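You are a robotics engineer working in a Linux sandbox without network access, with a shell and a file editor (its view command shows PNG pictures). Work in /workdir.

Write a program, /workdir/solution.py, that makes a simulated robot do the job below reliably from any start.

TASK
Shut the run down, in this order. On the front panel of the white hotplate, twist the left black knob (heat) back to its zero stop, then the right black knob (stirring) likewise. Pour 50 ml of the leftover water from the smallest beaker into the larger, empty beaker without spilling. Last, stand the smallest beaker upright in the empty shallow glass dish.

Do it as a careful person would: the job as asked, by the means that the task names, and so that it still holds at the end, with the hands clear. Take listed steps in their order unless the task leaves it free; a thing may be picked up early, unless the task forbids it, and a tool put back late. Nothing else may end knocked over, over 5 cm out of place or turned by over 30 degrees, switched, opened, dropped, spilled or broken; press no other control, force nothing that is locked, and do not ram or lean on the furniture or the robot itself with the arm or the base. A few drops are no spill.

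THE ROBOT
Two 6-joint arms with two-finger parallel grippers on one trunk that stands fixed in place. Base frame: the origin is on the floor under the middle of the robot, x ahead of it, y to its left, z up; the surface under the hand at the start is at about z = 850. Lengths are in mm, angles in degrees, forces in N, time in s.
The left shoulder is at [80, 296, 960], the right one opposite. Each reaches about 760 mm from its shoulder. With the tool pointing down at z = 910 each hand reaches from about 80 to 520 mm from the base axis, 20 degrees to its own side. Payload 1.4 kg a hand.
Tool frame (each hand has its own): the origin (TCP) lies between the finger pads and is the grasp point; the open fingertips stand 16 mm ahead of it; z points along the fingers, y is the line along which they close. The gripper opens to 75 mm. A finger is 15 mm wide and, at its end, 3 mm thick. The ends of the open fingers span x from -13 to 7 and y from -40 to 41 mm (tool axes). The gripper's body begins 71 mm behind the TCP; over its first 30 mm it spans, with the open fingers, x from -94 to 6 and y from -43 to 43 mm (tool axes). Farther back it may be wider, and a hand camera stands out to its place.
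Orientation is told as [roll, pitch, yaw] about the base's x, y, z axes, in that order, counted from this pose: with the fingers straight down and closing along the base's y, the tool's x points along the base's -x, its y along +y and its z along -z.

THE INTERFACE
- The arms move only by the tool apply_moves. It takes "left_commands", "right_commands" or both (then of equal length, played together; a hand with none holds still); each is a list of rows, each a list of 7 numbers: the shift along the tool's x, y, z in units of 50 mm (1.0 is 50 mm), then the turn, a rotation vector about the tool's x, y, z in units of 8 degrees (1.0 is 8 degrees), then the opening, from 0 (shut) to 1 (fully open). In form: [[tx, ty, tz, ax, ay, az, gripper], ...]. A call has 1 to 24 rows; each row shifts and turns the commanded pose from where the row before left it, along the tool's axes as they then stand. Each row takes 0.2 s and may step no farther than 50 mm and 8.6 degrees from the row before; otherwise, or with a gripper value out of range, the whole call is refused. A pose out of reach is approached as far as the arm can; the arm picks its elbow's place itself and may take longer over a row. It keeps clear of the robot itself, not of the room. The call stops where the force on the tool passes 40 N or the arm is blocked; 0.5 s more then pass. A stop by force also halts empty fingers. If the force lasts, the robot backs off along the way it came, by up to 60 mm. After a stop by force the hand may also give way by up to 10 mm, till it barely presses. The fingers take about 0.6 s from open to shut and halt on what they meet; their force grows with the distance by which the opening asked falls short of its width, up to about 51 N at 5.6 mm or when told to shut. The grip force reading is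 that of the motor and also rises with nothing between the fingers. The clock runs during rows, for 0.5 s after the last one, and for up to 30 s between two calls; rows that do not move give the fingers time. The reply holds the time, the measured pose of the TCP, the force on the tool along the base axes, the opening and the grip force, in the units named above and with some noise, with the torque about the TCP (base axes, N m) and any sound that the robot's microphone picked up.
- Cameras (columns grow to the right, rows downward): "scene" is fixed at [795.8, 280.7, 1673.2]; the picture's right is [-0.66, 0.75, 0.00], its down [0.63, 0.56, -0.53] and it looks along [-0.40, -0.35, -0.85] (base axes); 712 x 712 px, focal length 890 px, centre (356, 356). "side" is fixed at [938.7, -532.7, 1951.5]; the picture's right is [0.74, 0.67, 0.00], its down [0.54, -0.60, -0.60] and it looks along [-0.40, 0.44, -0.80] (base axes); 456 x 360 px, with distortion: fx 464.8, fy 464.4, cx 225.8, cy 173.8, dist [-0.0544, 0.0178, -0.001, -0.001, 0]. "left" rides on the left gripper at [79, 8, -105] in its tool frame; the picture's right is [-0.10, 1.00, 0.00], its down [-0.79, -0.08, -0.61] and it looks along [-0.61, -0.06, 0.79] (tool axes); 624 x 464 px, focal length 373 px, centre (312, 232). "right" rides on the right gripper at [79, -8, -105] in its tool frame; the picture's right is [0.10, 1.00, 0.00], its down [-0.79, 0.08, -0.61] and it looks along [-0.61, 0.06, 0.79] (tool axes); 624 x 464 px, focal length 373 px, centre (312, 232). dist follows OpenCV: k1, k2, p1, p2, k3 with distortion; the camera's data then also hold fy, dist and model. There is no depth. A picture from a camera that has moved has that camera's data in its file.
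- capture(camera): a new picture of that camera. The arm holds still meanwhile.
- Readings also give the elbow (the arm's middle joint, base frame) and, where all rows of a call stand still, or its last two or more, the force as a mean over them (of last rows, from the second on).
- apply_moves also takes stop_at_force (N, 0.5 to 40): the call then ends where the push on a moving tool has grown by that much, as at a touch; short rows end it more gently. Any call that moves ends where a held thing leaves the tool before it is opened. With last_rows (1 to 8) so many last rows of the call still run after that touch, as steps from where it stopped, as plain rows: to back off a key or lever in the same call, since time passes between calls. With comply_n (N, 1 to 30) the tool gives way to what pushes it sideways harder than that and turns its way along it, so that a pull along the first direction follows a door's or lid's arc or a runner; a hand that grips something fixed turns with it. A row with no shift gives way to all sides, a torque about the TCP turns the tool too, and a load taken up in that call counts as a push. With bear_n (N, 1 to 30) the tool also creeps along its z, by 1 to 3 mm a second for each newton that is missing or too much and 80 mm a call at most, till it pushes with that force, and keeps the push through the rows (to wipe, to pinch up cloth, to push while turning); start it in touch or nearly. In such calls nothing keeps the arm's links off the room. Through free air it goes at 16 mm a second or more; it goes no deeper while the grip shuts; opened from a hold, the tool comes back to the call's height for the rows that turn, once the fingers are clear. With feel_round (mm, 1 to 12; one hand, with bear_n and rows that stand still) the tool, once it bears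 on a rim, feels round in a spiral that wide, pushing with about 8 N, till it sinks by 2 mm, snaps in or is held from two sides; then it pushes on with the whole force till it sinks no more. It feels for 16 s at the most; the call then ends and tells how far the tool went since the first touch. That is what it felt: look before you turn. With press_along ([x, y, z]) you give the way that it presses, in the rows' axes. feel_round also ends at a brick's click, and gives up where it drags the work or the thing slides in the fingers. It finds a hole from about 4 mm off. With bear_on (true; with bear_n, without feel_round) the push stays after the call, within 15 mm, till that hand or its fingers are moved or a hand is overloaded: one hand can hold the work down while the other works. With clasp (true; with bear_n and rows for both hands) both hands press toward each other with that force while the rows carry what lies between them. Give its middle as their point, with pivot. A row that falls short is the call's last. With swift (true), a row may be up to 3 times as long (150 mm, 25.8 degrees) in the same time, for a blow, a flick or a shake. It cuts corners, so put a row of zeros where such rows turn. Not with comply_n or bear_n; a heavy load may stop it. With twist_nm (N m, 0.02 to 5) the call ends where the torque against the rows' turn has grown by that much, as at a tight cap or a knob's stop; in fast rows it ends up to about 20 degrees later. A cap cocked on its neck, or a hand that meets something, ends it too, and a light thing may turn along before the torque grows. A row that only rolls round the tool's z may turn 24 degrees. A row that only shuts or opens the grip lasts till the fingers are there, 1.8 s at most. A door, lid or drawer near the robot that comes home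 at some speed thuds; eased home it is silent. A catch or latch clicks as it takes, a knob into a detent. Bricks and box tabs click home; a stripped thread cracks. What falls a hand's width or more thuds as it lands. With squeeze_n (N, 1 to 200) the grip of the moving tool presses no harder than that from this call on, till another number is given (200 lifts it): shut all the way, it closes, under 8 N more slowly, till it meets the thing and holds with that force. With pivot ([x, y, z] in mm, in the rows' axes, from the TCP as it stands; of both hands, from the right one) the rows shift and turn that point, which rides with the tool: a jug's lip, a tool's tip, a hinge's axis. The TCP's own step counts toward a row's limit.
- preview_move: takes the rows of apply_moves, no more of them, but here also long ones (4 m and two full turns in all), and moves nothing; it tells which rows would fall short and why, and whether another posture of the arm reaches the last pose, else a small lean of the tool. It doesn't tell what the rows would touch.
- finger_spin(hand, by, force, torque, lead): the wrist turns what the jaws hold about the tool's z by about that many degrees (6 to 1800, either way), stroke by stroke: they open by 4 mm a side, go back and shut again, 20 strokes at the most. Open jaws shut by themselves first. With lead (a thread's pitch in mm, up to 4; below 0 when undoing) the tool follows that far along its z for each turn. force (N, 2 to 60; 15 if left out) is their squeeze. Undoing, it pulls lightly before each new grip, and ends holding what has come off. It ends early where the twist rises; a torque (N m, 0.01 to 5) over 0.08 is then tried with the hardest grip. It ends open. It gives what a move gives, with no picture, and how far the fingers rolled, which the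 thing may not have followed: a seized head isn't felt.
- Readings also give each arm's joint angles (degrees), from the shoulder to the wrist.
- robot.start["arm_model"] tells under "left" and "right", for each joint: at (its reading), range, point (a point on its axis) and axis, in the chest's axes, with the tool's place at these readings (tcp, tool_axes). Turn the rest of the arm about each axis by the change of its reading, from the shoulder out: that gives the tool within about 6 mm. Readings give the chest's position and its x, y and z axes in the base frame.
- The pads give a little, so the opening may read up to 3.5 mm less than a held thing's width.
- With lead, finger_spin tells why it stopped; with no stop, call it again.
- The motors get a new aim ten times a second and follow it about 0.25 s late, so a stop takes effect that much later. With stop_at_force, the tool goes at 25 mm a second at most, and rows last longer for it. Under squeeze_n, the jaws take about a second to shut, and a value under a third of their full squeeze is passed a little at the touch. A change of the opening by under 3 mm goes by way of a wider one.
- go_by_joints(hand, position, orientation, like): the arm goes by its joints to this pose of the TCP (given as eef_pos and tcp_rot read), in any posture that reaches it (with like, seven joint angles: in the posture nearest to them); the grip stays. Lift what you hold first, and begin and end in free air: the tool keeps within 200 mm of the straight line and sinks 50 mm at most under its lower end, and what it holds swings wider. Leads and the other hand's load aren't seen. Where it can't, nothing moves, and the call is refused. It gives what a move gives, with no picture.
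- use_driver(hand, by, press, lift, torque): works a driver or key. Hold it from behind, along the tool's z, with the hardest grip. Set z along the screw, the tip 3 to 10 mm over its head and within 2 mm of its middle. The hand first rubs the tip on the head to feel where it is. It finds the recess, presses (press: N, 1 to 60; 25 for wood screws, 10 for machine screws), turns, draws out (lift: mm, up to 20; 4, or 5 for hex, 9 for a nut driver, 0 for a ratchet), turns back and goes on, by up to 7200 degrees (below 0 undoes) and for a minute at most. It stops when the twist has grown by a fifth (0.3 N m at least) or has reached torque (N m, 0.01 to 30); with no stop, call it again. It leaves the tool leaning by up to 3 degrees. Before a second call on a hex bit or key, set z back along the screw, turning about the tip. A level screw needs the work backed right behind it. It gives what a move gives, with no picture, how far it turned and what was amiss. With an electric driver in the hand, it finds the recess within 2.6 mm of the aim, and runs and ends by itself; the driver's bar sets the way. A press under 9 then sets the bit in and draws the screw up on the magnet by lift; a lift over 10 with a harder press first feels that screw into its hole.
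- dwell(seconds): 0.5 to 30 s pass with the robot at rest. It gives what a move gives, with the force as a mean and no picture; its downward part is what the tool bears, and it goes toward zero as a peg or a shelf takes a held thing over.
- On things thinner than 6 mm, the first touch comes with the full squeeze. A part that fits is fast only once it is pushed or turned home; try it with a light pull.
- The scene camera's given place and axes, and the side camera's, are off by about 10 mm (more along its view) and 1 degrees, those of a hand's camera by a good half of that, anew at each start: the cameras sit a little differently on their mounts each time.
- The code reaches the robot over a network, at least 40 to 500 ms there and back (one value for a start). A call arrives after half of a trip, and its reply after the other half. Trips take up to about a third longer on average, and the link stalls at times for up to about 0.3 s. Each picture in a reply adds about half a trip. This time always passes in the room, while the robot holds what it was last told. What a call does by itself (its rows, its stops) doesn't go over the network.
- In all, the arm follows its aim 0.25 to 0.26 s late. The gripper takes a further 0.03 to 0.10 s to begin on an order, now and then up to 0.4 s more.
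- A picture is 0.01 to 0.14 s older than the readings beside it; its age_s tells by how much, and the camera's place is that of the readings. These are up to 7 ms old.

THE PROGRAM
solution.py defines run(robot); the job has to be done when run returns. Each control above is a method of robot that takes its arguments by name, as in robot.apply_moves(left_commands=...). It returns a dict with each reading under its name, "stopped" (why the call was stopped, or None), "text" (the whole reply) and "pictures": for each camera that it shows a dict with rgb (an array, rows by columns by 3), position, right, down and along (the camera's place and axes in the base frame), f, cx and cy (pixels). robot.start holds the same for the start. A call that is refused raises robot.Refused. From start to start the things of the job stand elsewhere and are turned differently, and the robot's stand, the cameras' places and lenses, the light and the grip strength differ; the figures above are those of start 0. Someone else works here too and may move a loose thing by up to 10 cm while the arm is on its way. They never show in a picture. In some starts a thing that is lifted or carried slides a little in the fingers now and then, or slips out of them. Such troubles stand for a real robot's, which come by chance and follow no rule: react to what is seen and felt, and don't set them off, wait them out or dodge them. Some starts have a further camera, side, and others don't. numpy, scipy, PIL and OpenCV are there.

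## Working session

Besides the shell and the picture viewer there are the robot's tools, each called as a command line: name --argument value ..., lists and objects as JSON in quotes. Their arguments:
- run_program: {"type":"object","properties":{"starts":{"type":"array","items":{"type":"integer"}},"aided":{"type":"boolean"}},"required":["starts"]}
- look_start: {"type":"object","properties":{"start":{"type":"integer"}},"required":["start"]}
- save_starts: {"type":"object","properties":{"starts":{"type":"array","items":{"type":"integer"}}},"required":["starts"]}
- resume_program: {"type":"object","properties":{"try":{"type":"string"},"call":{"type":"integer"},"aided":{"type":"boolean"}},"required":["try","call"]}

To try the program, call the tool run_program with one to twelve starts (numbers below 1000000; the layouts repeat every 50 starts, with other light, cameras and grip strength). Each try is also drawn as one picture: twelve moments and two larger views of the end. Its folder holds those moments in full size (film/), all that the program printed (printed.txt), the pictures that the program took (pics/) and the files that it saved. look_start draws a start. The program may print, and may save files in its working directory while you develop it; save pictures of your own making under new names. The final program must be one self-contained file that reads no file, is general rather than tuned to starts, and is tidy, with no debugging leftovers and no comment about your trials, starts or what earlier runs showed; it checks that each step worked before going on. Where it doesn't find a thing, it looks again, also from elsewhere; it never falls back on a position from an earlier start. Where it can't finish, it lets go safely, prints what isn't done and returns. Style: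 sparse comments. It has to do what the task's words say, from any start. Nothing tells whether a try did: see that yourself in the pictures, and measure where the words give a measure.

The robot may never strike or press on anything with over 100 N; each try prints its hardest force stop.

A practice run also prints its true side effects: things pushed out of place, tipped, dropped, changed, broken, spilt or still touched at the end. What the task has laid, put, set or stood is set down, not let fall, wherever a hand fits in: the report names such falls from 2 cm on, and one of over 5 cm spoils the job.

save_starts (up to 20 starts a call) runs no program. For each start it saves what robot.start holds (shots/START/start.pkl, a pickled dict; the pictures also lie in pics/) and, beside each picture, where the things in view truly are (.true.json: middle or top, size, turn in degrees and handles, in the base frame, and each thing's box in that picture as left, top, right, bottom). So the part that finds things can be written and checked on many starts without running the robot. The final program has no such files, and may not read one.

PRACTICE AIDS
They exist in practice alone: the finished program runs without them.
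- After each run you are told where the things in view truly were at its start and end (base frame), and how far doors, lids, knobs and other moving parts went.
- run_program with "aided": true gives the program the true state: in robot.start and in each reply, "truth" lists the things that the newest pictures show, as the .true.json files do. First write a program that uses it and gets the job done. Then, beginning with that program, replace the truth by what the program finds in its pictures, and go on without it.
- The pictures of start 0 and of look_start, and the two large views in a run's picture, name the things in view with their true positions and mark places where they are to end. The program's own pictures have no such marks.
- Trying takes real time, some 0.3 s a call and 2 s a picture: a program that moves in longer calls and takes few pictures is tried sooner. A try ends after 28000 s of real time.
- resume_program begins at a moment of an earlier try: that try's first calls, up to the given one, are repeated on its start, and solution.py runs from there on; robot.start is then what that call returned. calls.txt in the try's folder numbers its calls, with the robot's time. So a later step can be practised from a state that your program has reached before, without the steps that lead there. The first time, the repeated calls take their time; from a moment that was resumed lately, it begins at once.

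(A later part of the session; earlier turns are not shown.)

View /workdir/runs/011_start53/film.png

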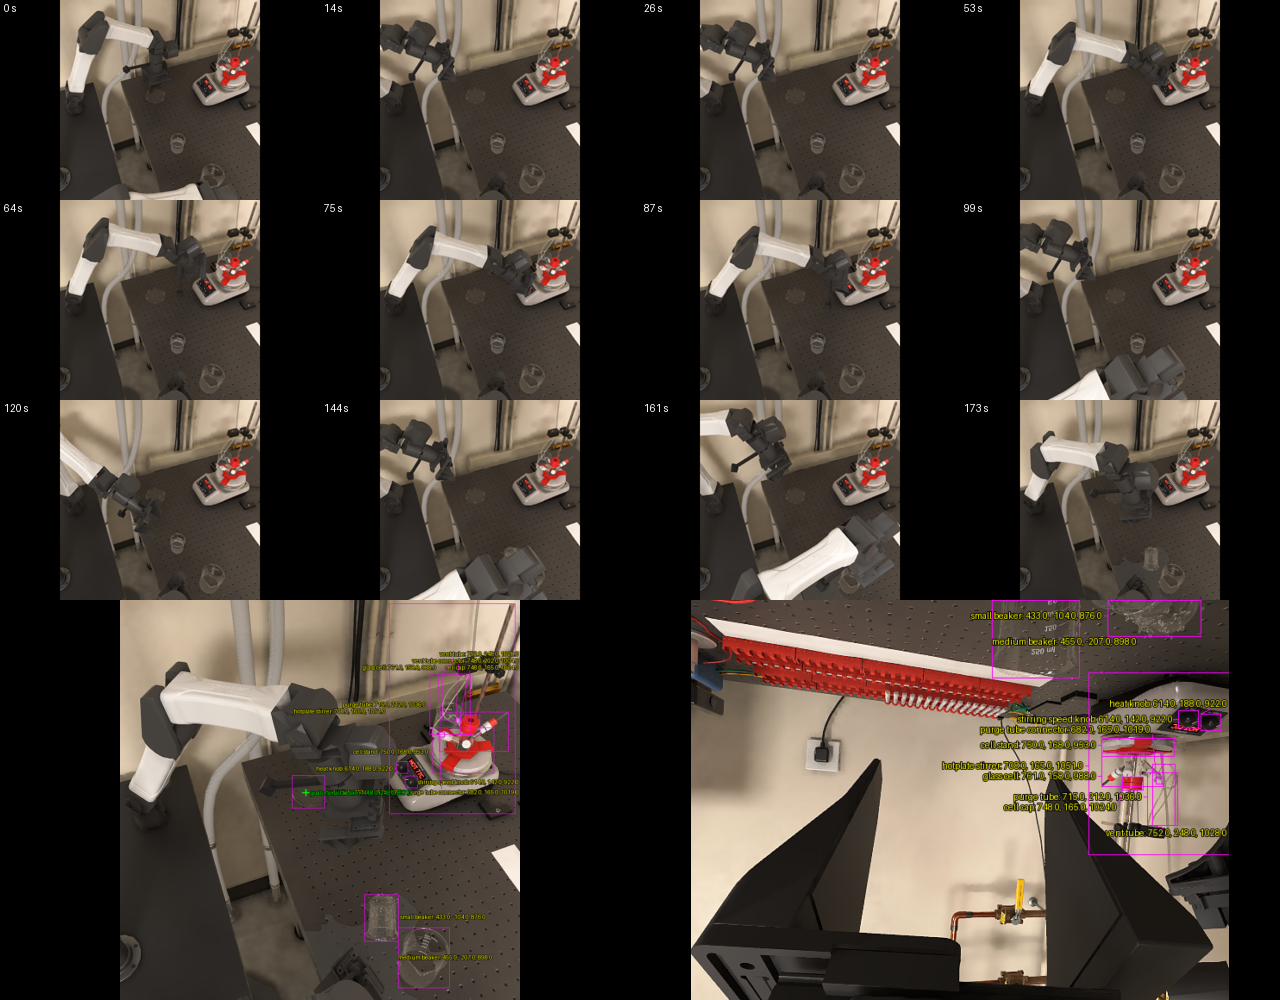

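```bash
cd /workdir && ls && ls src dev runs | head -100 && wc -l src/*.py && cat build.sh && cat src/a_base.py src/b_view.py
```

```text
__pycache__
build.sh
dev
pics
runs
shots
solution.py
src
start0
dev:
arm0.py
c.png
cal.pkl
crop.py
e2.py
e3.py
e4.py
g1.py
g2.py
g3.py
g4.py
h1.py
h2.py
h3.py
h4.py
h5.py
hooks.py
kin.py
ml.py
mont.py
mont0.png
mont12.png
mont24.png
mont36.png
off.py
p1.py
p2.py
p3.py
plan.py
plan2.py
t1.py
t2.py
t3.py
t4.py
t5.py
t5b.py
t6.py
t7.py
t8.py
tab.py
v.png
vis0.py
x1.py
x2.py
x3.py
x4.py
x5.py
z.py

runs:
003_start0
004_start0
005_start0
006_start12
006_start17
006_start33
006_start4
007_start50
007_start58
008_start52
009_start100
010_start150
011_start51
011_start53
011_start58
011_start77
011_start83
011_start85

src:
a_base.py
b_view.py
c_hand.py
d_sight.py
e_room.py
f_job.py
g_knob.py
h_beaker.py
i_run.py
  141 src/a_base.py
  129 src/b_view.py
  205 src/c_hand.py
  204 src/d_sight.py
   95 src/e_room.py
  124 src/f_job.py
   75 src/g_knob.py
  199 src/h_beaker.py
   30 src/i_run.py
 1202 total
#!/bin/bash
# usage: build.sh [dev files...]   (no args: the clean program)
cd /workdir
if [ $# -eq 0 ]; then cat src/*.py | grep -v '^ *note(' | grep -v '# dbg$' > solution.py; else cat src/*.py > solution.py; fi
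for f in "$@"; do cat dev/$f.py >> solution.py; done
python -m py_compile solution.py
"""Turn both hotplate knobs to zero, pour 50 ml into the larger beaker, stand the small beaker in the dish.

Units are mm and degrees. The joint readings are a few degrees off, so each hand finds its true pose from the
hole lattice of the table top, and everything is planned in the frame of that lattice.
"""
import copy

import cv2
import numpy as np
from scipy.optimize import least_squares, minimize
from scipy.sparse import coo_matrix
from scipy.sparse.csgraph import dijkstra
from scipy.spatial.transform import Rotation as Rot

TABLE = 850.
HOLE_PITCH = 25.
X, Y, UP = np.eye(3)
DOWN_POSE = np.diag([-1., 1., -1.])


class Trouble(Exception):
    """A step cannot be done."""


    """Something has changed, so the step has to start over."""


def unit(v):
    v = np.asarray(v, float)
    return v / np.maximum(np.linalg.norm(v, axis=-1, keepdims=True), 1e-9)


def norm(v):
    return np.linalg.norm(v, axis=-1)


def spin(vector):
    vector = np.asarray(vector, float)
    return Rot.from_rotvec(vector.reshape(-1, 3), degrees=True).as_matrix().reshape(vector.shape + (3,))


def turn(axis, angle):
    return spin(unit(axis) * np.asarray(angle, float)[..., None])


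def rotvec(R):
    return Rot.from_matrix(R).as_rotvec(degrees=True)


def aim(heading, dip):
    """Tool axes with the fingers closing level; a dip of 90 is straight down."""
    return turn(UP, heading) @ turn(Y, np.asarray(dip) - 90.) @ DOWN_POSE


def bearing(v):
    return np.degrees(np.arctan2(v[..., 1], v[..., 0]))


def toward(heading):
    return turn(UP, heading) @ X


def wrap(angle):
    return (angle + 180) % 360 - 180


def mesh(*axes):
    return np.stack(np.meshgrid(*axes, indexing='ij'), -1).reshape(-1, len(axes)).astype(float)


def span(limit, step):
    return np.arange(-(limit // step), limit // step + 1) * step


def place(p, R, points):
    """Points given in the frames (p, R), as seen from outside."""
    return p[..., None, :] + points @ np.swapaxes(R, -1, -2)


def between(a, b, s):
    """Poses at the shares s of the way from pose a to pose b."""
    s = np.asarray(s, float)[:, None]
    return a[0] + (b[0] - a[0]) * s, spin(rotvec(b[1] @ a[1].T) * s) @ a[1]


class Kinematics:
    """Closed-form model of a yaw, three-pitch, yaw, roll arm."""

    def __init__(self, model, chest):
        used = [i for i, axis in enumerate(model['axis']) if np.any(axis)]
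        self.at = np.array(model['at'])[used]
        self.range = np.array(model['range'])[used]
        self.axis = A = unit(np.array(model['axis'])[used])
        self.point = P = np.array(model['point'])[used] + chest
        self.tcp = np.array(model['tcp']) + chest
        self.R = Rot.from_matrix(np.array(model['tool_axes']).T).as_matrix()
        wrist = P[5] + np.linalg.lstsq(np.c_[A[4], -A[5]], P[5] - P[4], rcond=None)[0][1] * A[5]
        self.wrist = self.R.T @ (wrist - self.tcp)
        self.foot = P[0] * [1, 1, 0]
        chain = np.array([P[1], P[2], P[3], wrist]) - self.foot
        flat = np.c_[chain @ np.cross(A[1], UP), chain[:, 2]]
        self.shoulder = flat[0]
        self.link = norm(np.diff(flat, axis=0))
        self.sign = np.sign([A[0, 2], 1, 1, 1, A[4] @ self.R[:, 0], A[5] @ self.R[:, 2]])
        self.zero = np.zeros(6)
        self.zero = self.at - self.solve(self.tcp, self.R)[0]

    def forward(self, q):
        """Tool pose, and each joint's axis and a point on it."""
        R, t, axes, points = np.eye(3), np.zeros(3), [], []
        for axis, point, S in zip(self.axis, self.point, turn(self.axis, q - self.at)):
            axes.append(R @ axis)
            points.append(R @ point + t)
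            R, t = R @ S, R @ (point - S @ point) + t
        return R @ self.tcp + t, R @ self.R, np.array(axes), np.array(points)

    def solve(self, p, R):
        """Joint angles, the margin to the limits of the reach, and the places of elbow, forearm end and wrist."""
        wrist = p + R @ self.wrist
        out = unit((wrist - self.foot) * [1, 1, 0])
        side = np.cross(UP, out)
        z = R[..., 2]
        lean = np.sum(z * side, -1)
        way = unit(z - lean[..., None] * side)
        knuckle = wrist - self.link[2] * way
        origin = self.foot + out * self.shoulder[0] + UP * self.shoulder[1]
        r, h = np.sum((knuckle - origin) * out, -1), (knuckle - origin)[..., 2]
        a, b = self.link[:2]
        reach = np.hypot(r, h)
        bend = np.arccos(np.clip((reach ** 2 - a * a - b * b) / (2 * a * b), -1, 1))
        upper = np.arctan2(r, h) - np.arctan2(b * np.sin(bend), a + b * np.cos(bend))
        hand = np.arctan2(np.sum(way * out, -1), way[..., 2]) % (2 * np.pi)
        x0 = np.cross(side, way)
        roll = np.arctan2(np.sum(np.cross(x0, R[..., 0]) * z, -1), np.sum(x0 * R[..., 0], -1))
        angles = [np.arctan2(out[..., 1], out[..., 0]), upper, bend, hand - upper - bend,
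                  -np.arcsin(np.clip(lean, -1, 1)), roll]
        q = np.degrees(np.stack(angles, -1)) * self.sign + self.zero
        margin = np.minimum(np.minimum(q - self.range[:, 0], self.range[:, 1] - q).min(-1), (a + b - reach) / 2)
        elbow = origin + a * (np.sin(upper)[..., None] * out + np.cos(upper)[..., None] * UP)
        return q, margin, np.stack([elbow, knuckle, wrist], -2)


def sample(image, uv):
    flat = np.clip(uv, -1e4, 1e4).astype(np.float32).reshape(-1, 2)
    padded = np.zeros(((len(flat) // 4096 + 1) * 4096, 2), np.float32)
    padded[:len(flat)] = flat
    out = cv2.remap(image, padded.reshape(-1, 4096, 2), None, cv2.INTER_LINEAR)
    return out.reshape((-1,) + image.shape[2:])[:len(flat)].reshape(uv.shape[:-1] + image.shape[2:])


def blur(image, sigma):
    return cv2.GaussianBlur(image, (0, 0), sigma)


class View:
    """A hand camera's picture; C is the camera's place and M holds its axes as columns."""

    def __init__(self, picture):
        self.rgb = picture['rgb']
        self.gray = cv2.cvtColor(self.rgb, cv2.COLOR_RGB2GRAY).astype(np.float32)
        self.log = np.log(self.gray + 10)
        self.C = np.array(picture['position'], float)
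        self.M = Rot.from_matrix(np.array([picture[k] for k in ('right', 'down', 'along')], float).T).as_matrix()
        self.f = picture['f']
        self.centre = np.array([picture['cx'], picture['cy']]) - 0.5
        self.free = np.ones_like(self.gray)
        self.fields = {}

    def project(self, points, camera=None):
        C, M = camera or (self.C, self.M)
        local = (points - C) @ M
        return local[..., :2] / np.maximum(local[..., 2:], 1e-3) * self.f + self.centre

    def rays(self, uv):
        return np.c_[(uv - self.centre) / self.f, np.ones(len(uv))]

    def hide(self, points):
        hull = cv2.convexHull(np.clip(self.project(points), -5e3, 5e3).astype(np.int32))
        cv2.fillConvexPoly(self.free, hull, 0.)
        cv2.polylines(self.free, [hull], True, 0., 7)

    def find_holes(self, reach=420):
        """Pixels of the dark round holes in the table top."""
        xs, ys = (self.C[i] + span(reach, 1.) for i in (0, 1))
        uv = self.project(np.stack(np.broadcast_arrays(xs[:, None], ys, TABLE), -1))
        seen = cv2.erode(sample(self.free, uv), np.ones((9, 9)), borderValue=0) > 0.99
        top = sample(self.log, uv)
        smooth = blur(top, 1.3)
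        closed = cv2.morphologyEx(smooth, cv2.MORPH_CLOSE, cv2.getStructuringElement(cv2.MORPH_ELLIPSE, (13, 13)))
        spot = blur(top, 4.5) - blur(top, 1.8)
        i, j = np.nonzero(seen & (spot == cv2.dilate(spot, np.ones((15, 15)))) & (closed - smooth > 0.1) & (spot > 0.03))
        x = xs[i] + peak_shift(spot[i - 1, j], spot[i, j], spot[i + 1, j])
        y = ys[j] + peak_shift(spot[i, j - 1], spot[i, j], spot[i, j + 1])
        return self.project(np.c_[x, y, np.full(len(x), TABLE)])

    def fit_lattice(self):
        """Camera pose and covariance that put the holes on a lattice through the origin, or None."""
        rays = self.rays(self.find_holes())
        if len(rays) < 10:
            return None

        def to_table(x):
            C, M = self.C + x[3:], spin(np.degrees(x[:3])) @ self.M
            way = rays @ M.T
            return C, M, way * ((TABLE - C[2]) / np.minimum(way[:, 2:], -0.02))

        first = (self.C + to_table(np.zeros(6))[2])[:, :2]
        gaps = norm(first[:, None] - first) / HOLE_PITCH
        regular = (abs(gaps - 1) < 0.2).sum(1) - 2 * ((gaps < 0.7).sum(1) - 1)
        prior = np.diag(np.r_[np.radians([4, 4, 4]), 100, 100, 12] ** -2.)
        best_score, best = 9, None
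        for seed in np.argsort(norm(first - self.C[:2]) / 150 - np.minimum(regular, 4))[:6]:
            start = np.r_[0, 0, 0, off_lattice(first[seed]), 0]
            x, used = start.copy(), np.arange(len(rays)) == seed
            for step in range(14):
                C, M, way = to_table(x)
                miss = off_lattice(C[:2] + way[:, :2])
                slide = np.concatenate([np.tile(np.eye(2), (len(way), 1, 1)), (-way[:, :2] / way[:, 2:])[..., None]], 2)
                J = np.concatenate([slide @ np.cross(way[:, None], np.eye(3)), slide], 2)
                along = way[:, :2] / way[:, 2:]
                size = 0.3 ** 2 + (0.8 * norm(way) / self.f) ** 2
                noise = size[:, None, None] * (np.eye(2) + along[:, :, None] * along[:, None])
                JW = J[used].transpose(0, 2, 1) @ np.linalg.inv(noise[used])
                cov = np.linalg.inv(prior + (JW @ J[used]).sum(0))
                change = cov @ (np.einsum('nij,nj->i', JW, miss[used]) - prior @ (x - start))
                x += change
                miss -= J @ change
                S = J @ cov @ J.transpose(0, 2, 1) + noise
                chi = np.einsum('ni,nij,nj->n', miss, np.linalg.inv(S), miss)
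                spread = np.sqrt(S[:, 0, 0] + S[:, 1, 1])
                used = (chi < 7) & (spread < max(4.5, np.sort(spread)[4] * (step < 2)))
            score = np.sum(used * (1 - chi / 7))
            if score > best_score:
                best_score, best = score, to_table(x)[:2] + (cov,)
        self.lattice_score = best_score  # dbg
        return best


def off_lattice(xy):
    return np.round(xy / HOLE_PITCH) * HOLE_PITCH - xy


def peak_shift(before, top, after):
    return 0.5 * (before - after) / np.minimum(before - 2 * top + after, -1e-9)


def fit_outline(views, outline, x, spread):
    """Least-squares x for outline(view, x), which gives pixels on an edge and normals to its brighter side.

    Also returns the share of the points that lie on an edge in the end.
    """
    for reach in (6, 3, 2):
        edges, steps, count = [], span(reach, 0.25)[:, None], 0
        for view in views:
            uv, normal = outline(view, x)
            smooth = blur(view.gray, 0.8)
            rise = np.subtract(*(sample(smooth, uv[:, None] + normal[:, None] * (steps + d)) for d in (0.5, -0.5)))
            top = rise.argmax(1)
            good = (rise.max(1) > 5) & (top > 0) & (top < len(steps) - 1) & (sample(view.free, uv) > 0.99)
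            edges.append((view, good, uv + normal * steps[top], normal))
            count += len(uv)

        def misfit(x):
            misses = [np.sum((outline(view, x)[0] - uv) * normal, 1)[good] / 0.4 for view, good, uv, normal in edges]
            return np.concatenate(misses + [x / spread])

        fit = least_squares(misfit, x, loss='cauchy')
        x = fit.x
    return x, np.sum(abs(fit.fun[:-len(x)]) < 2) / count
```

```bash
cd /workdir && cat src/c_hand.py src/d_sight.py
```

```text
OPEN = 75.
# Slices of a finger: tool z, least tool x, thickness. The greatest x is 6 throughout.
FINGER = np.array([[16.4, -3, 2.7], [8, -11, 4], [0.4, -18, 5.2], [-13, -30, 7.5], [-27, -42, 13], [-42, -55, 20],
                   [-57, -69, 26], [-71, -81, 27]])
FINGER_OUTER_EDGE = np.array([[5.8, 2.7, 14.3], [5.9, 7.5, -13.2], [6.3, 25.7, -57.2]])
FINGER_INNER_EDGE = np.array([[-2.7, 0.1, 16.4], [-17.6, 0.1, 0.4], [-41.7, 1.7, -26.8]])
PALM = mesh(np.linspace(-94, 6, 5), np.linspace(-50, 50, 5), [-71, -101])
JOINT_FRICTION = np.array([0.18, 0.42, 0.38, 0.33, 0.3, 0.25])
JOINT_SAG = np.array([0, 1.3, 1.0, 5.5, 5.5, 5.5])    # degrees per N m


def finger_slices(width, side):
    return [mesh(np.linspace(x, 6, 2 + int(-x / 16)), side * (width / 2 + np.array([0, s])), [z]) for z, x, s in FINGER]


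def finger_outline(width):
    """Points on the fingers' edges as the camera sees them, their tangents, and the side on which the air is."""
    s = np.linspace(0.08, 0.92, 12)[:, None]
    parts = [((a + (b - a) * s + Y * width / 2) * [1, side, 1], unit(b - a) * [1, side, 1] + 0 * s, side * out + 0 * s)
             for side in (1, -1) for edge, out in ((FINGER_OUTER_EDGE, 1), (FINGER_INNER_EDGE, -1))
             for a, b in zip(edge, edge[1:])]
    return [np.concatenate(column) for column in zip(*parts)]


class Hand:
    """One arm: its true pose from readings and pictures, and moves that make up for its soft joints."""

    def __init__(self, robot, name, lattice):
        start = robot.start
        self.robot, self.name, self.lattice = robot, name, lattice
        self.kin = Kinematics(start['arm_model'][name], np.array(start['chest position']))
        self.side = np.sign(self.kin.foot[1])
        self.error = np.zeros(9)    # six joint offsets and a shift of the base
        self.cov = np.diag(np.array([0.6, 0.6, 0.7, 2.5, 2.2, 2.5, 5, 5, 5]) ** 2)
        self.bias, self.way = np.zeros(6), np.zeros(6)
        self.grip, self.weight, self.held = 1., 0., None
        self.read(start)
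        self.sent, self.goal = self.reading, self.q
        view, (p, R) = View(start['pictures'][name]), self.reading
        self.mount = self.given_mount = R.T @ (view.C - p), R.T @ view.M

    def read(self, reply):
        R = Rot.from_euler('xyz', reply[self.name + '_tcp_rot'], degrees=True).as_matrix() @ DOWN_POSE
        self.reading = np.array(reply[self.name + '_eef_pos'], float), R
        self.q = self.kin.solve(*self.reading)[0]
        self.width = reply[self.name + '_width']
        self.force = np.array(reply[self.name + '_force'])

    @property
    def pose(self):
        p, R = self.kin.forward(self.q + self.error[:6])[:2]
        return p + self.error[6:], R

    @property
    def camera(self):
        p, R = self.pose
        return p + R @ self.mount[0], R @ self.mount[1]

    def solve(self, p, R):
        """Readings that give these true poses, their margin to the limits, and the places of the joints."""
        q, margin, joints = self.kin.solve(p - self.error[6:], R)
        q = q - self.error[:6]
        spare = np.minimum(q - self.kin.range[:, 0], self.kin.range[:, 1] - q).min(-1)
        return q, np.minimum(margin, spare), joints + self.error[6:]

    def sag(self, q):
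        p, _, axes, points = self.kin.forward(q)
        return JOINT_SAG * np.sum(axes * np.cross(p - points, UP), -1) * self.weight / 1000

    def send(self, poses, **options):
        """Play commanded poses as rows. False if the arm was stopped or fell short."""
        for first in range(0, len(poses), 24):
            rows = []
            for p, R in poses[first:first + 24]:
                p0, R0 = self.sent
                rows.append(np.r_[R0.T @ (p - p0) / 50, rotvec(R0.T @ R) / 8, self.grip].tolist())
                self.sent = p, R
            reply = self.robot.apply_moves(**{self.name + '_commands': rows}, **options)
            self.read(reply)
            if reply['stopped'] or 'out of reach' in reply['text']:
                self.sent, self.goal = self.reading, self.q
                return False
        return True

    def follow(self, P, R, learn=0.4, **options):
        """Go through true poses, one a row, leading each joint by its friction and sag."""
        poses, last, anchor = [], self.sent, self.q
        for q in self.solve(P, R)[0]:
            moving = abs(q - anchor) > 0.08
            self.way = np.where(moving, np.sign(q - anchor), self.way)
            anchor = np.where(moving, q, anchor)
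            command = q + self.bias + self.sag(q) + JOINT_FRICTION * self.way
            pose = self.kin.forward(np.clip(command, self.kin.range[:, 0] + 0.7, self.kin.range[:, 1] - 0.7))[:2]
            parts = 1 + int(max(norm(pose[0] - last[0]) / 45, norm(rotvec(last[1].T @ pose[1])) / 8))
            poses += zip(*between(last, pose, np.arange(1, parts + 1) / parts))
            last, self.goal = pose, q
        arrived = self.send(poses, **options)
        if arrived:
            self.bias = np.clip(self.bias + learn * (self.goal - self.q), -2.5, 2.5)
        return arrived

    def glide(self, P, R, speed=150., rate=30., **options):
        """Go along a path of true poses with a soft start and end."""
        p0, R0 = self.pose
        P, R = np.r_[[p0], P], np.r_[[R0], R]
        turns = rotvec(R[1:] @ R[:-1].transpose(0, 2, 1))
        swing = abs(np.diff(self.solve(P, R)[0], axis=0)).max(1)
        cost = np.max([norm(np.diff(P, axis=0)) / speed, norm(turns) / rate, swing / (1.5 * rate)], 0) + 1e-6
        clock = np.r_[0, np.cumsum(cost)]
        pace = np.ones(int(clock[-1] / 0.2) + 3)
        pace = np.minimum(pace, np.minimum(np.cumsum(pace), np.cumsum(pace)[::-1]) / 3)
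        at = np.interp(np.cumsum(pace) / pace.sum() * clock[-1], clock, np.arange(len(P)))
        i = np.minimum(at.astype(int), len(turns) - 1)
        s = (at - i)[:, None]
        return self.follow(P[i] + (P[i + 1] - P[i]) * s, spin(turns[i] * s) @ R[i], **options)

    def line(self, p, R, **options):
        return self.glide(*between(self.pose, (p, R), np.linspace(0, 1, 9)[1:]), **options)

    def settle(self, p, R, within=2., tries=2):
        for _ in range(tries):
            now = self.pose
            if norm(now[0] - p) < within and norm(rotvec(now[1].T @ R)) < 0.6 * within:
                break
            if not self.follow(np.array([p] * 2), np.array([R] * 2), learn=0.5):
                return False
        return True

    def jaws(self, width, squeeze=200):
        self.grip = width / OPEN
        self.send([self.sent] * (3 if width else 6), squeeze_n=squeeze)

    def capture(self):
        view = View(self.robot.capture(camera=self.name)['pictures'][self.name])
        view.width = self.width
        return view

    def look(self):
        """Take a picture, and correct the pose by the holes in it."""
        view = self.capture()
        view.C, view.M = self.mount
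        view.in_hand = copy.deepcopy(view)
        view.hide(PALM)
        for side in (1, -1):
            slices = finger_slices(self.width, side)
            for a, b in zip(slices, slices[1:]):
                view.hide(np.r_[a, b])
        if self.held:
            view.hide(self.held.wall())
        view.C, view.M = self.camera
        self.loosen(1)
        fit = view.fit_lattice()
        view.sure = fit is not None and self.correct(*fit)
        (view.C, view.M), view.tool = self.camera, self.pose
        return view

    def loosen(self, amount):
        self.cov += np.diag((amount * np.array([0.1, 0.12, 0.12, 0.2, 0.2, 0.2, 0.4, 0.4, 0.4])) ** 2)

    def correct(self, C, M, cov):
        """Kalman step. Tilt and height go first, as they tell which lattice cell the camera is over."""
        _, _, axes, points = self.kin.forward(self.q + self.error[:6])
        C0, M0 = self.camera
        H = np.zeros((6, 9))
        H[:3, :6] = np.radians(axes.T)
        H[3:, :6] = np.radians(np.cross(axes, C0 - self.error[6:] - points).T)
        H[3:, 6:] = np.eye(3)
        S = H @ self.cov @ H.T + cov + np.diag([0.001 ** 2] * 3 + [0.3 ** 2] * 3)
        miss = np.r_[np.radians(rotvec(M @ M0.T)), C - C0]
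        known = [0, 1, 2, 5]
        expected = S[3:5, known] @ np.linalg.solve(S[np.ix_(known, known)], miss[known])
        origin = self.lattice.get('origin', expected - miss[3:5])
        miss[3:5] = expected - off_lattice(miss[3:5] + origin - expected)
        if miss @ np.linalg.solve(S, miss) > 60:
            self.loosen(3)
            return False
        self.lattice['origin'] = origin
        gain = self.cov @ H.T @ np.linalg.inv(S)
        self.error = self.error + gain @ miss
        self.cov = self.cov - gain @ S @ gain.T
        return True

    def find_mount(self, views):
        """Fit the camera's true place on the hand to the outline of the dark fingers in these pictures."""
        def camera(x):
            return self.given_mount[0] + x[:3], spin(x[3:]) @ self.given_mount[1]

        def outline(view, x):
            P, T, out = finger_outline(view.width)
            uv = view.project(P, camera(x))
            normal = unit(view.project(P + T, camera(x)) - uv)[:, ::-1] * [1, -1]
            return uv, normal * np.sign(normal[:, :1]) * out

        shifts = mesh(span(14, 1.), span(14, 1.), span(32, 2.)) @ self.given_mount[1].T
        score = 0
        for view in views:
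            P, _, out = finger_outline(view.width)
            slope = cv2.Sobel(blur(view.log, 2), cv2.CV_32F, 1, 0)
            score += np.clip(sample(slope, view.project(P - shifts[:, None], self.given_mount)), -0.5, 0.5) @ out[:, 0]
        x, share = fit_outline(views, outline, np.r_[shifts[np.argmax(score)], 0, 0, 0], [20, 20, 20, 0.4, 0.4, 0.4])
        self.mount = camera(x)
        self.mount_fit = share  # dbg
        return share > 0.5


class Glass:
    """A round vessel: the radii of its wall, rim and base as they show in a picture, its height and its rim's depth."""

    def __init__(self, name, wall, rim, base, height, bead):
        self.name, self.wall, self.rim, self.base, self.height, self.bead = name, wall, rim, base, height, bead

    def outline(self, foot, axes, eye, grown=0.):
        """Points and tangents of each part as seen from the eye: near and far rim, near base, and tall sides."""
        local = ((eye - foot)[..., None, :] @ axes) * [1, 1, 0]
        near, side = unit(local), np.cross(UP, unit(local))
        steps = np.arange(18)[:, None]
        angle = np.radians(steps * 10 - 85)
        out, along = near * np.cos(angle) + side * np.sin(angle), side * np.cos(angle) - near * np.sin(angle)
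        top = UP * (self.height - self.bead * (steps % 2) + grown / 2)
        parts = [(sign * out * (self.rim + grown) + top, along) for sign in (1, -1)]
        parts.append((out * (self.base + grown) + UP * (1.9 - grown / 2), along))
        if self.height > self.wall:
            share = np.minimum(self.wall / norm(local), 0.99)[..., None]
            for sign in (1, -1):
                edge = (near * share + sign * side * np.sqrt(1 - share ** 2)) * (self.wall + grown)
                parts.append((edge + UP * self.height * (0.06 + steps * 0.047), UP + 0 * out))
        P, T = (np.concatenate(column, -2) for column in zip(*parts))
        return place(foot, axes, P), T @ np.swapaxes(axes, -1, -2)

    def evidence(self, view, sigma, foot, axes, grown=0.):
        """For each part, how well the picture's edges follow it and how much of it is in view."""
        found = agreement(view, edge_field(view, sigma), *self.outline(foot, axes, view.C, grown))
        return np.reshape(found, (2, len(foot), -1, 18)).mean(-1)


SMALL = Glass('small beaker', 24.6, 28.2, 23.6, 71., 2.)
LARGE = Glass('larger beaker', 33.6, 37.3, 32., 96., 2.6)
DISH = Glass('dish', 43.4, 43.4, 43., 13.8, 0.)
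GLASSES = LARGE, SMALL, DISH


def edge_field(view, sigma):
    """Direction of the edges as a doubled angle, of length near 1 where they stand out of the grain."""
    if sigma not in view.fields:
        smooth = blur(np.sqrt(view.gray + 4), 0.8)
        gx, gy = cv2.Scharr(smooth, -1, 1, 0), cv2.Scharr(smooth, -1, 0, 1)
        xx, xy, yy = (blur(a, sigma) for a in (gx * gx, gx * gy, gy * gy))
        strength = xx + yy + 4 * np.percentile((xx + yy)[view.free > 0], 25)
        view.fields[sigma] = np.dstack([(yy - xx) / strength, -2 * xy / strength, 1 + 0 * xy]) * view.free[..., None]
    return view.fields[sigma]


def agreement(view, field, P, T):
    """How well the picture's edges run along the tangents T at the points P, and whether these are in view."""
    uv = view.project(P)
    u, v = np.moveaxis(unit(view.project(P + T) - uv), -1, 0)
    found = sample(field, uv)
    return found[..., 0] * (u * u - v * v) + found[..., 1] * 2 * u * v, found[..., 2]


def verdict(fit, known):
    """Agreement over the parts, in which a part that is missing weighs the most."""
    share = np.clip(fit / (known + 0.1), -0.1, 1)
    return (np.sum(np.sqrt(share + 0.1) * known, -1) / (known.sum(-1) + 0.1)) ** 2 - 0.1


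def glass_score(views, glass, spots, sigma, grown=0., floor=0.):
    """Agreement with the glass standing at each of the spots, and the number of whole views behind it."""
    feet = np.c_[spots, np.full(len(spots), TABLE + floor)]
    total = np.zeros((2, len(feet), 5 if glass.height > glass.wall else 3))
    for view in views:
        near = np.flatnonzero((abs(view.project(feet + UP * glass.height / 2) - view.centre) < view.centre + 60).all(1))
        for first in range(0, len(near), 3000):
            part = near[first:first + 3000]
            total[:, part] += glass.evidence(view, sigma, feet[part], np.eye(3), grown)
    return verdict(*total), total[1].mean(-1)


def match_glass(views, glass, spots, floor=0.):
    """The best place for the glass near these spots, how far it stands out of its surroundings, and how much is seen."""
    def contrast(spots, sigma):
        score, seen = glass_score(views, glass, spots, sigma, 0., floor)
        return score - np.maximum(glass_score(views, glass, spots, sigma, 8., floor)[0], 0), score, seen

    spots = spots[np.argsort(-glass_score(views, glass, spots, 1.8, 0., floor)[0])[:600]]
    spots = spots[np.argmax(contrast(spots, 1.8)[0])] + mesh(span(4, 0.5), span(4, 0.5))
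    fit, score, seen = contrast(spots, 1.)
    best = np.argmax(score)
    return spots[best], fit[best], seen[best]


BORE, FLOOR = 23., 2.    # the small beaker's inner radius and the height of its floor
ML_PER_MM = np.pi * BORE ** 2 / 1000


def brim_tilt(volume):
    """The tilt at which the small beaker holds just this much."""
    tilts, x = np.arange(0, 89.), np.linspace(-1, 1, 101)
    depth = np.maximum(SMALL.height - FLOOR - BORE * (1 - x) * np.tan(np.radians(tilts))[:, None], 0)
    return np.interp(-volume, -ML_PER_MM * np.average(depth, 1, np.sqrt(1 - x * x)), tilts)


class Hold:
    """The small beaker in the fingers: the tool's dip that has it upright, and its foot from the TCP when it is."""

    def __init__(self, dip, foot=(3, 0, -40)):
        self.dip, self.offset = dip, np.array(foot, float)
        self.axes = np.swapaxes(aim(0, dip), -1, -2)
        self.foot = (self.axes @ self.offset[..., None])[..., 0]

    def wall(self):
        rings = toward(np.arange(0, 360, 30.))[:, None] * 27 + np.linspace(0, SMALL.height, 5)[:, None] * UP
        return place(self.foot, self.axes, rings.reshape(-1, 3))

    def tool(self, foot, axes):
        """Tool poses that give the beaker this foot and these axes."""
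        R = axes @ self.axes.T
        return foot - R @ self.foot, R

    def vary(self, view, sigma, *steps):
        """The best fit to the picture among these changes of dip and foot."""
        tries = np.r_[self.dip, self.offset] + mesh(*steps)
        holds = Hold(tries[:, 0], tries[:, 1:])
        score = verdict(*SMALL.evidence(view, sigma, holds.foot, holds.axes))
        best = tries[np.argmax(score)]
        return Hold(best[0], best[1:]), score.max()

    def refit(self, view):
        """The hold that the picture shows, and how much better than the old one it fits."""
        fine = span(3, 0.5), span(1, 0.5), span(1.5, 0.3)
        same, fit = self.vary(view, 1., [0], *fine)
        slid = self.vary(view, 1.8, span(4, 2.), span(4, 2.), [0], np.arange(-21, 4, 1.5))[0]
        slid, better = slid.vary(view, 1., span(2, 0.5), *fine)
        note('refit', same, fit, slid, better)
        return (slid, better) if better > fit + 0.1 else (same, fit)

    def level_scores(self, view, levels):
        """Agreement with the edge of the water's surface at each of these heights over the beaker's foot."""
        angle = np.arange(-70, 71, 5.) + 180
        up = self.axes.T @ view.tool[1][2]
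        P, T = (ring - UP * (ring @ up / up[2])[:, None] for ring in (toward(angle) * SMALL.base, toward(angle + 90)))
        P = place(self.foot, self.axes, P + levels[:, None, None] * UP)
        return agreement(view.in_hand, edge_field(view.in_hand, 1.), P, T @ self.axes.T)[0].mean(1)


KNOB_HEIGHT = 19.
KNOB_SIDE = {'heat': 23., 'stirring': -23.}
KNOB_ZERO = 140.    # the pointer's angle at the stop, anticlockwise from straight up


class Panel:
    """The hotplate's sloping panel. Its origin lies between the knobs; its axes are up the slope, left and outward."""
    HEIGHT, SLOPE = TABLE + 65, 35.
    BORDER = np.r_[mesh([-18.6, 36.9], span(42, 6.), [0]), mesh(np.arange(-14, 34, 5.), [-46.8, 46.8], [0])]
    OUTWARD = np.r_[np.repeat([-X, X], 15, 0), np.tile([-Y, Y], (10, 1))]
    DISPLAY = mesh([19, 23, 27], span(28, 4.), [0])

    def __init__(self, origin, heading):
        self.origin, self.heading = origin, heading
        self.axes = turn(UP, heading) @ turn(Y, -self.SLOPE)

    def pixels(self, view, points):
        return view.project(place(self.origin, self.axes, points))

    @classmethod
    def search(cls, views):
        """The dark rectangle on white with red digits, or None."""
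        tries = mesh(np.arange(450, 850, 4.), np.arange(-150, 400, 4.), span(24, 12.))
        origins = np.c_[tries[:, :2], np.full(len(tries), cls.HEIGHT)]
        score = np.zeros(len(tries))
        for view in views:
            rgb = blur(view.rgb.astype(np.float32), 1.5)
            red = np.clip((rgb[..., 0] - rgb[..., 1:].max(-1)) / 50, 0, 1) * view.free
            near = np.flatnonzero(sample(red, cls(origins, tries[:, 2]).pixels(view, cls.DISPLAY[::4])).mean(1) > 0.25)
            panels = cls(origins[near], tries[near, 2])
            layers = np.dstack([view.log, view.free, red])
            inner, outer = (sample(layers, panels.pixels(view, cls.BORDER + s * cls.OUTWARD)) for s in (-3, 3))
            step = np.clip((outer[..., 0] - inner[..., 0]) / 0.5, -1, 1) - inner[..., 2] - outer[..., 2]
            score[near] += np.maximum((step * inner[..., 1] * outer[..., 1]).mean(1), 0)
        best = np.argmax(score)
        cls.last_score = score[best]  # dbg
        return cls(origins[best], tries[best, 2]).refined(views) if score[best] > 0.4 else None

    def refined(self, views):
        def moved(x):
            return Panel(self.origin * [1, 1, 0] + UP * self.HEIGHT + x[:3], self.heading + x[3])

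        def outline(view, x):
            uv = moved(x).pixels(view, self.BORDER)
            along = unit(moved(x).pixels(view, self.BORDER + np.cross(UP, self.OUTWARD)) - uv)
            return uv, along[:, ::-1] * [-1, 1]

        x, share = fit_outline(views, outline, np.zeros(4), [6, 6, 0.7, 1.5])
        Panel.last_share = share  # dbg
        return moved(x) if share * len(views) > 0.35 else None

    def read_knob(self, view, knob):
        """Degrees by which the knob stands off its zero stop, or None if its pointer does not show."""
        tries = mesh(np.arange(-150, 170, 2.), span(3.6, 0.3), span(2, 1.))
        along, across = toward(tries[:, :1]), toward(tries[:, :1] + 90)
        middle = [0, KNOB_SIDE[knob], KNOB_HEIGHT] + along * (5.5 + tries[:, 2:, None]) + across * tries[:, 1:2, None]
        line, layers = middle + along * span(3, 0.5)[:, None], np.dstack([view.log, view.free])
        band = [sample(layers, self.pixels(view, line + across * s)) for s in (-0.5, 0.5, -1.5, 1.5)]
        ridge = (np.minimum(band[0], band[1]) - np.maximum(band[2], band[3]))[..., 0] * band[0][..., 1]
        score = (ridge.mean(1) + np.percentile(ridge, 20, axis=1)) / 2 * (1 - 0.008 * norm(tries[:, 1:]) ** 2)
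        Panel.last_ridge = score.max()  # dbg
        return KNOB_ZERO - tries[np.argmax(score), 0] if score.max() > 0.24 else None
```

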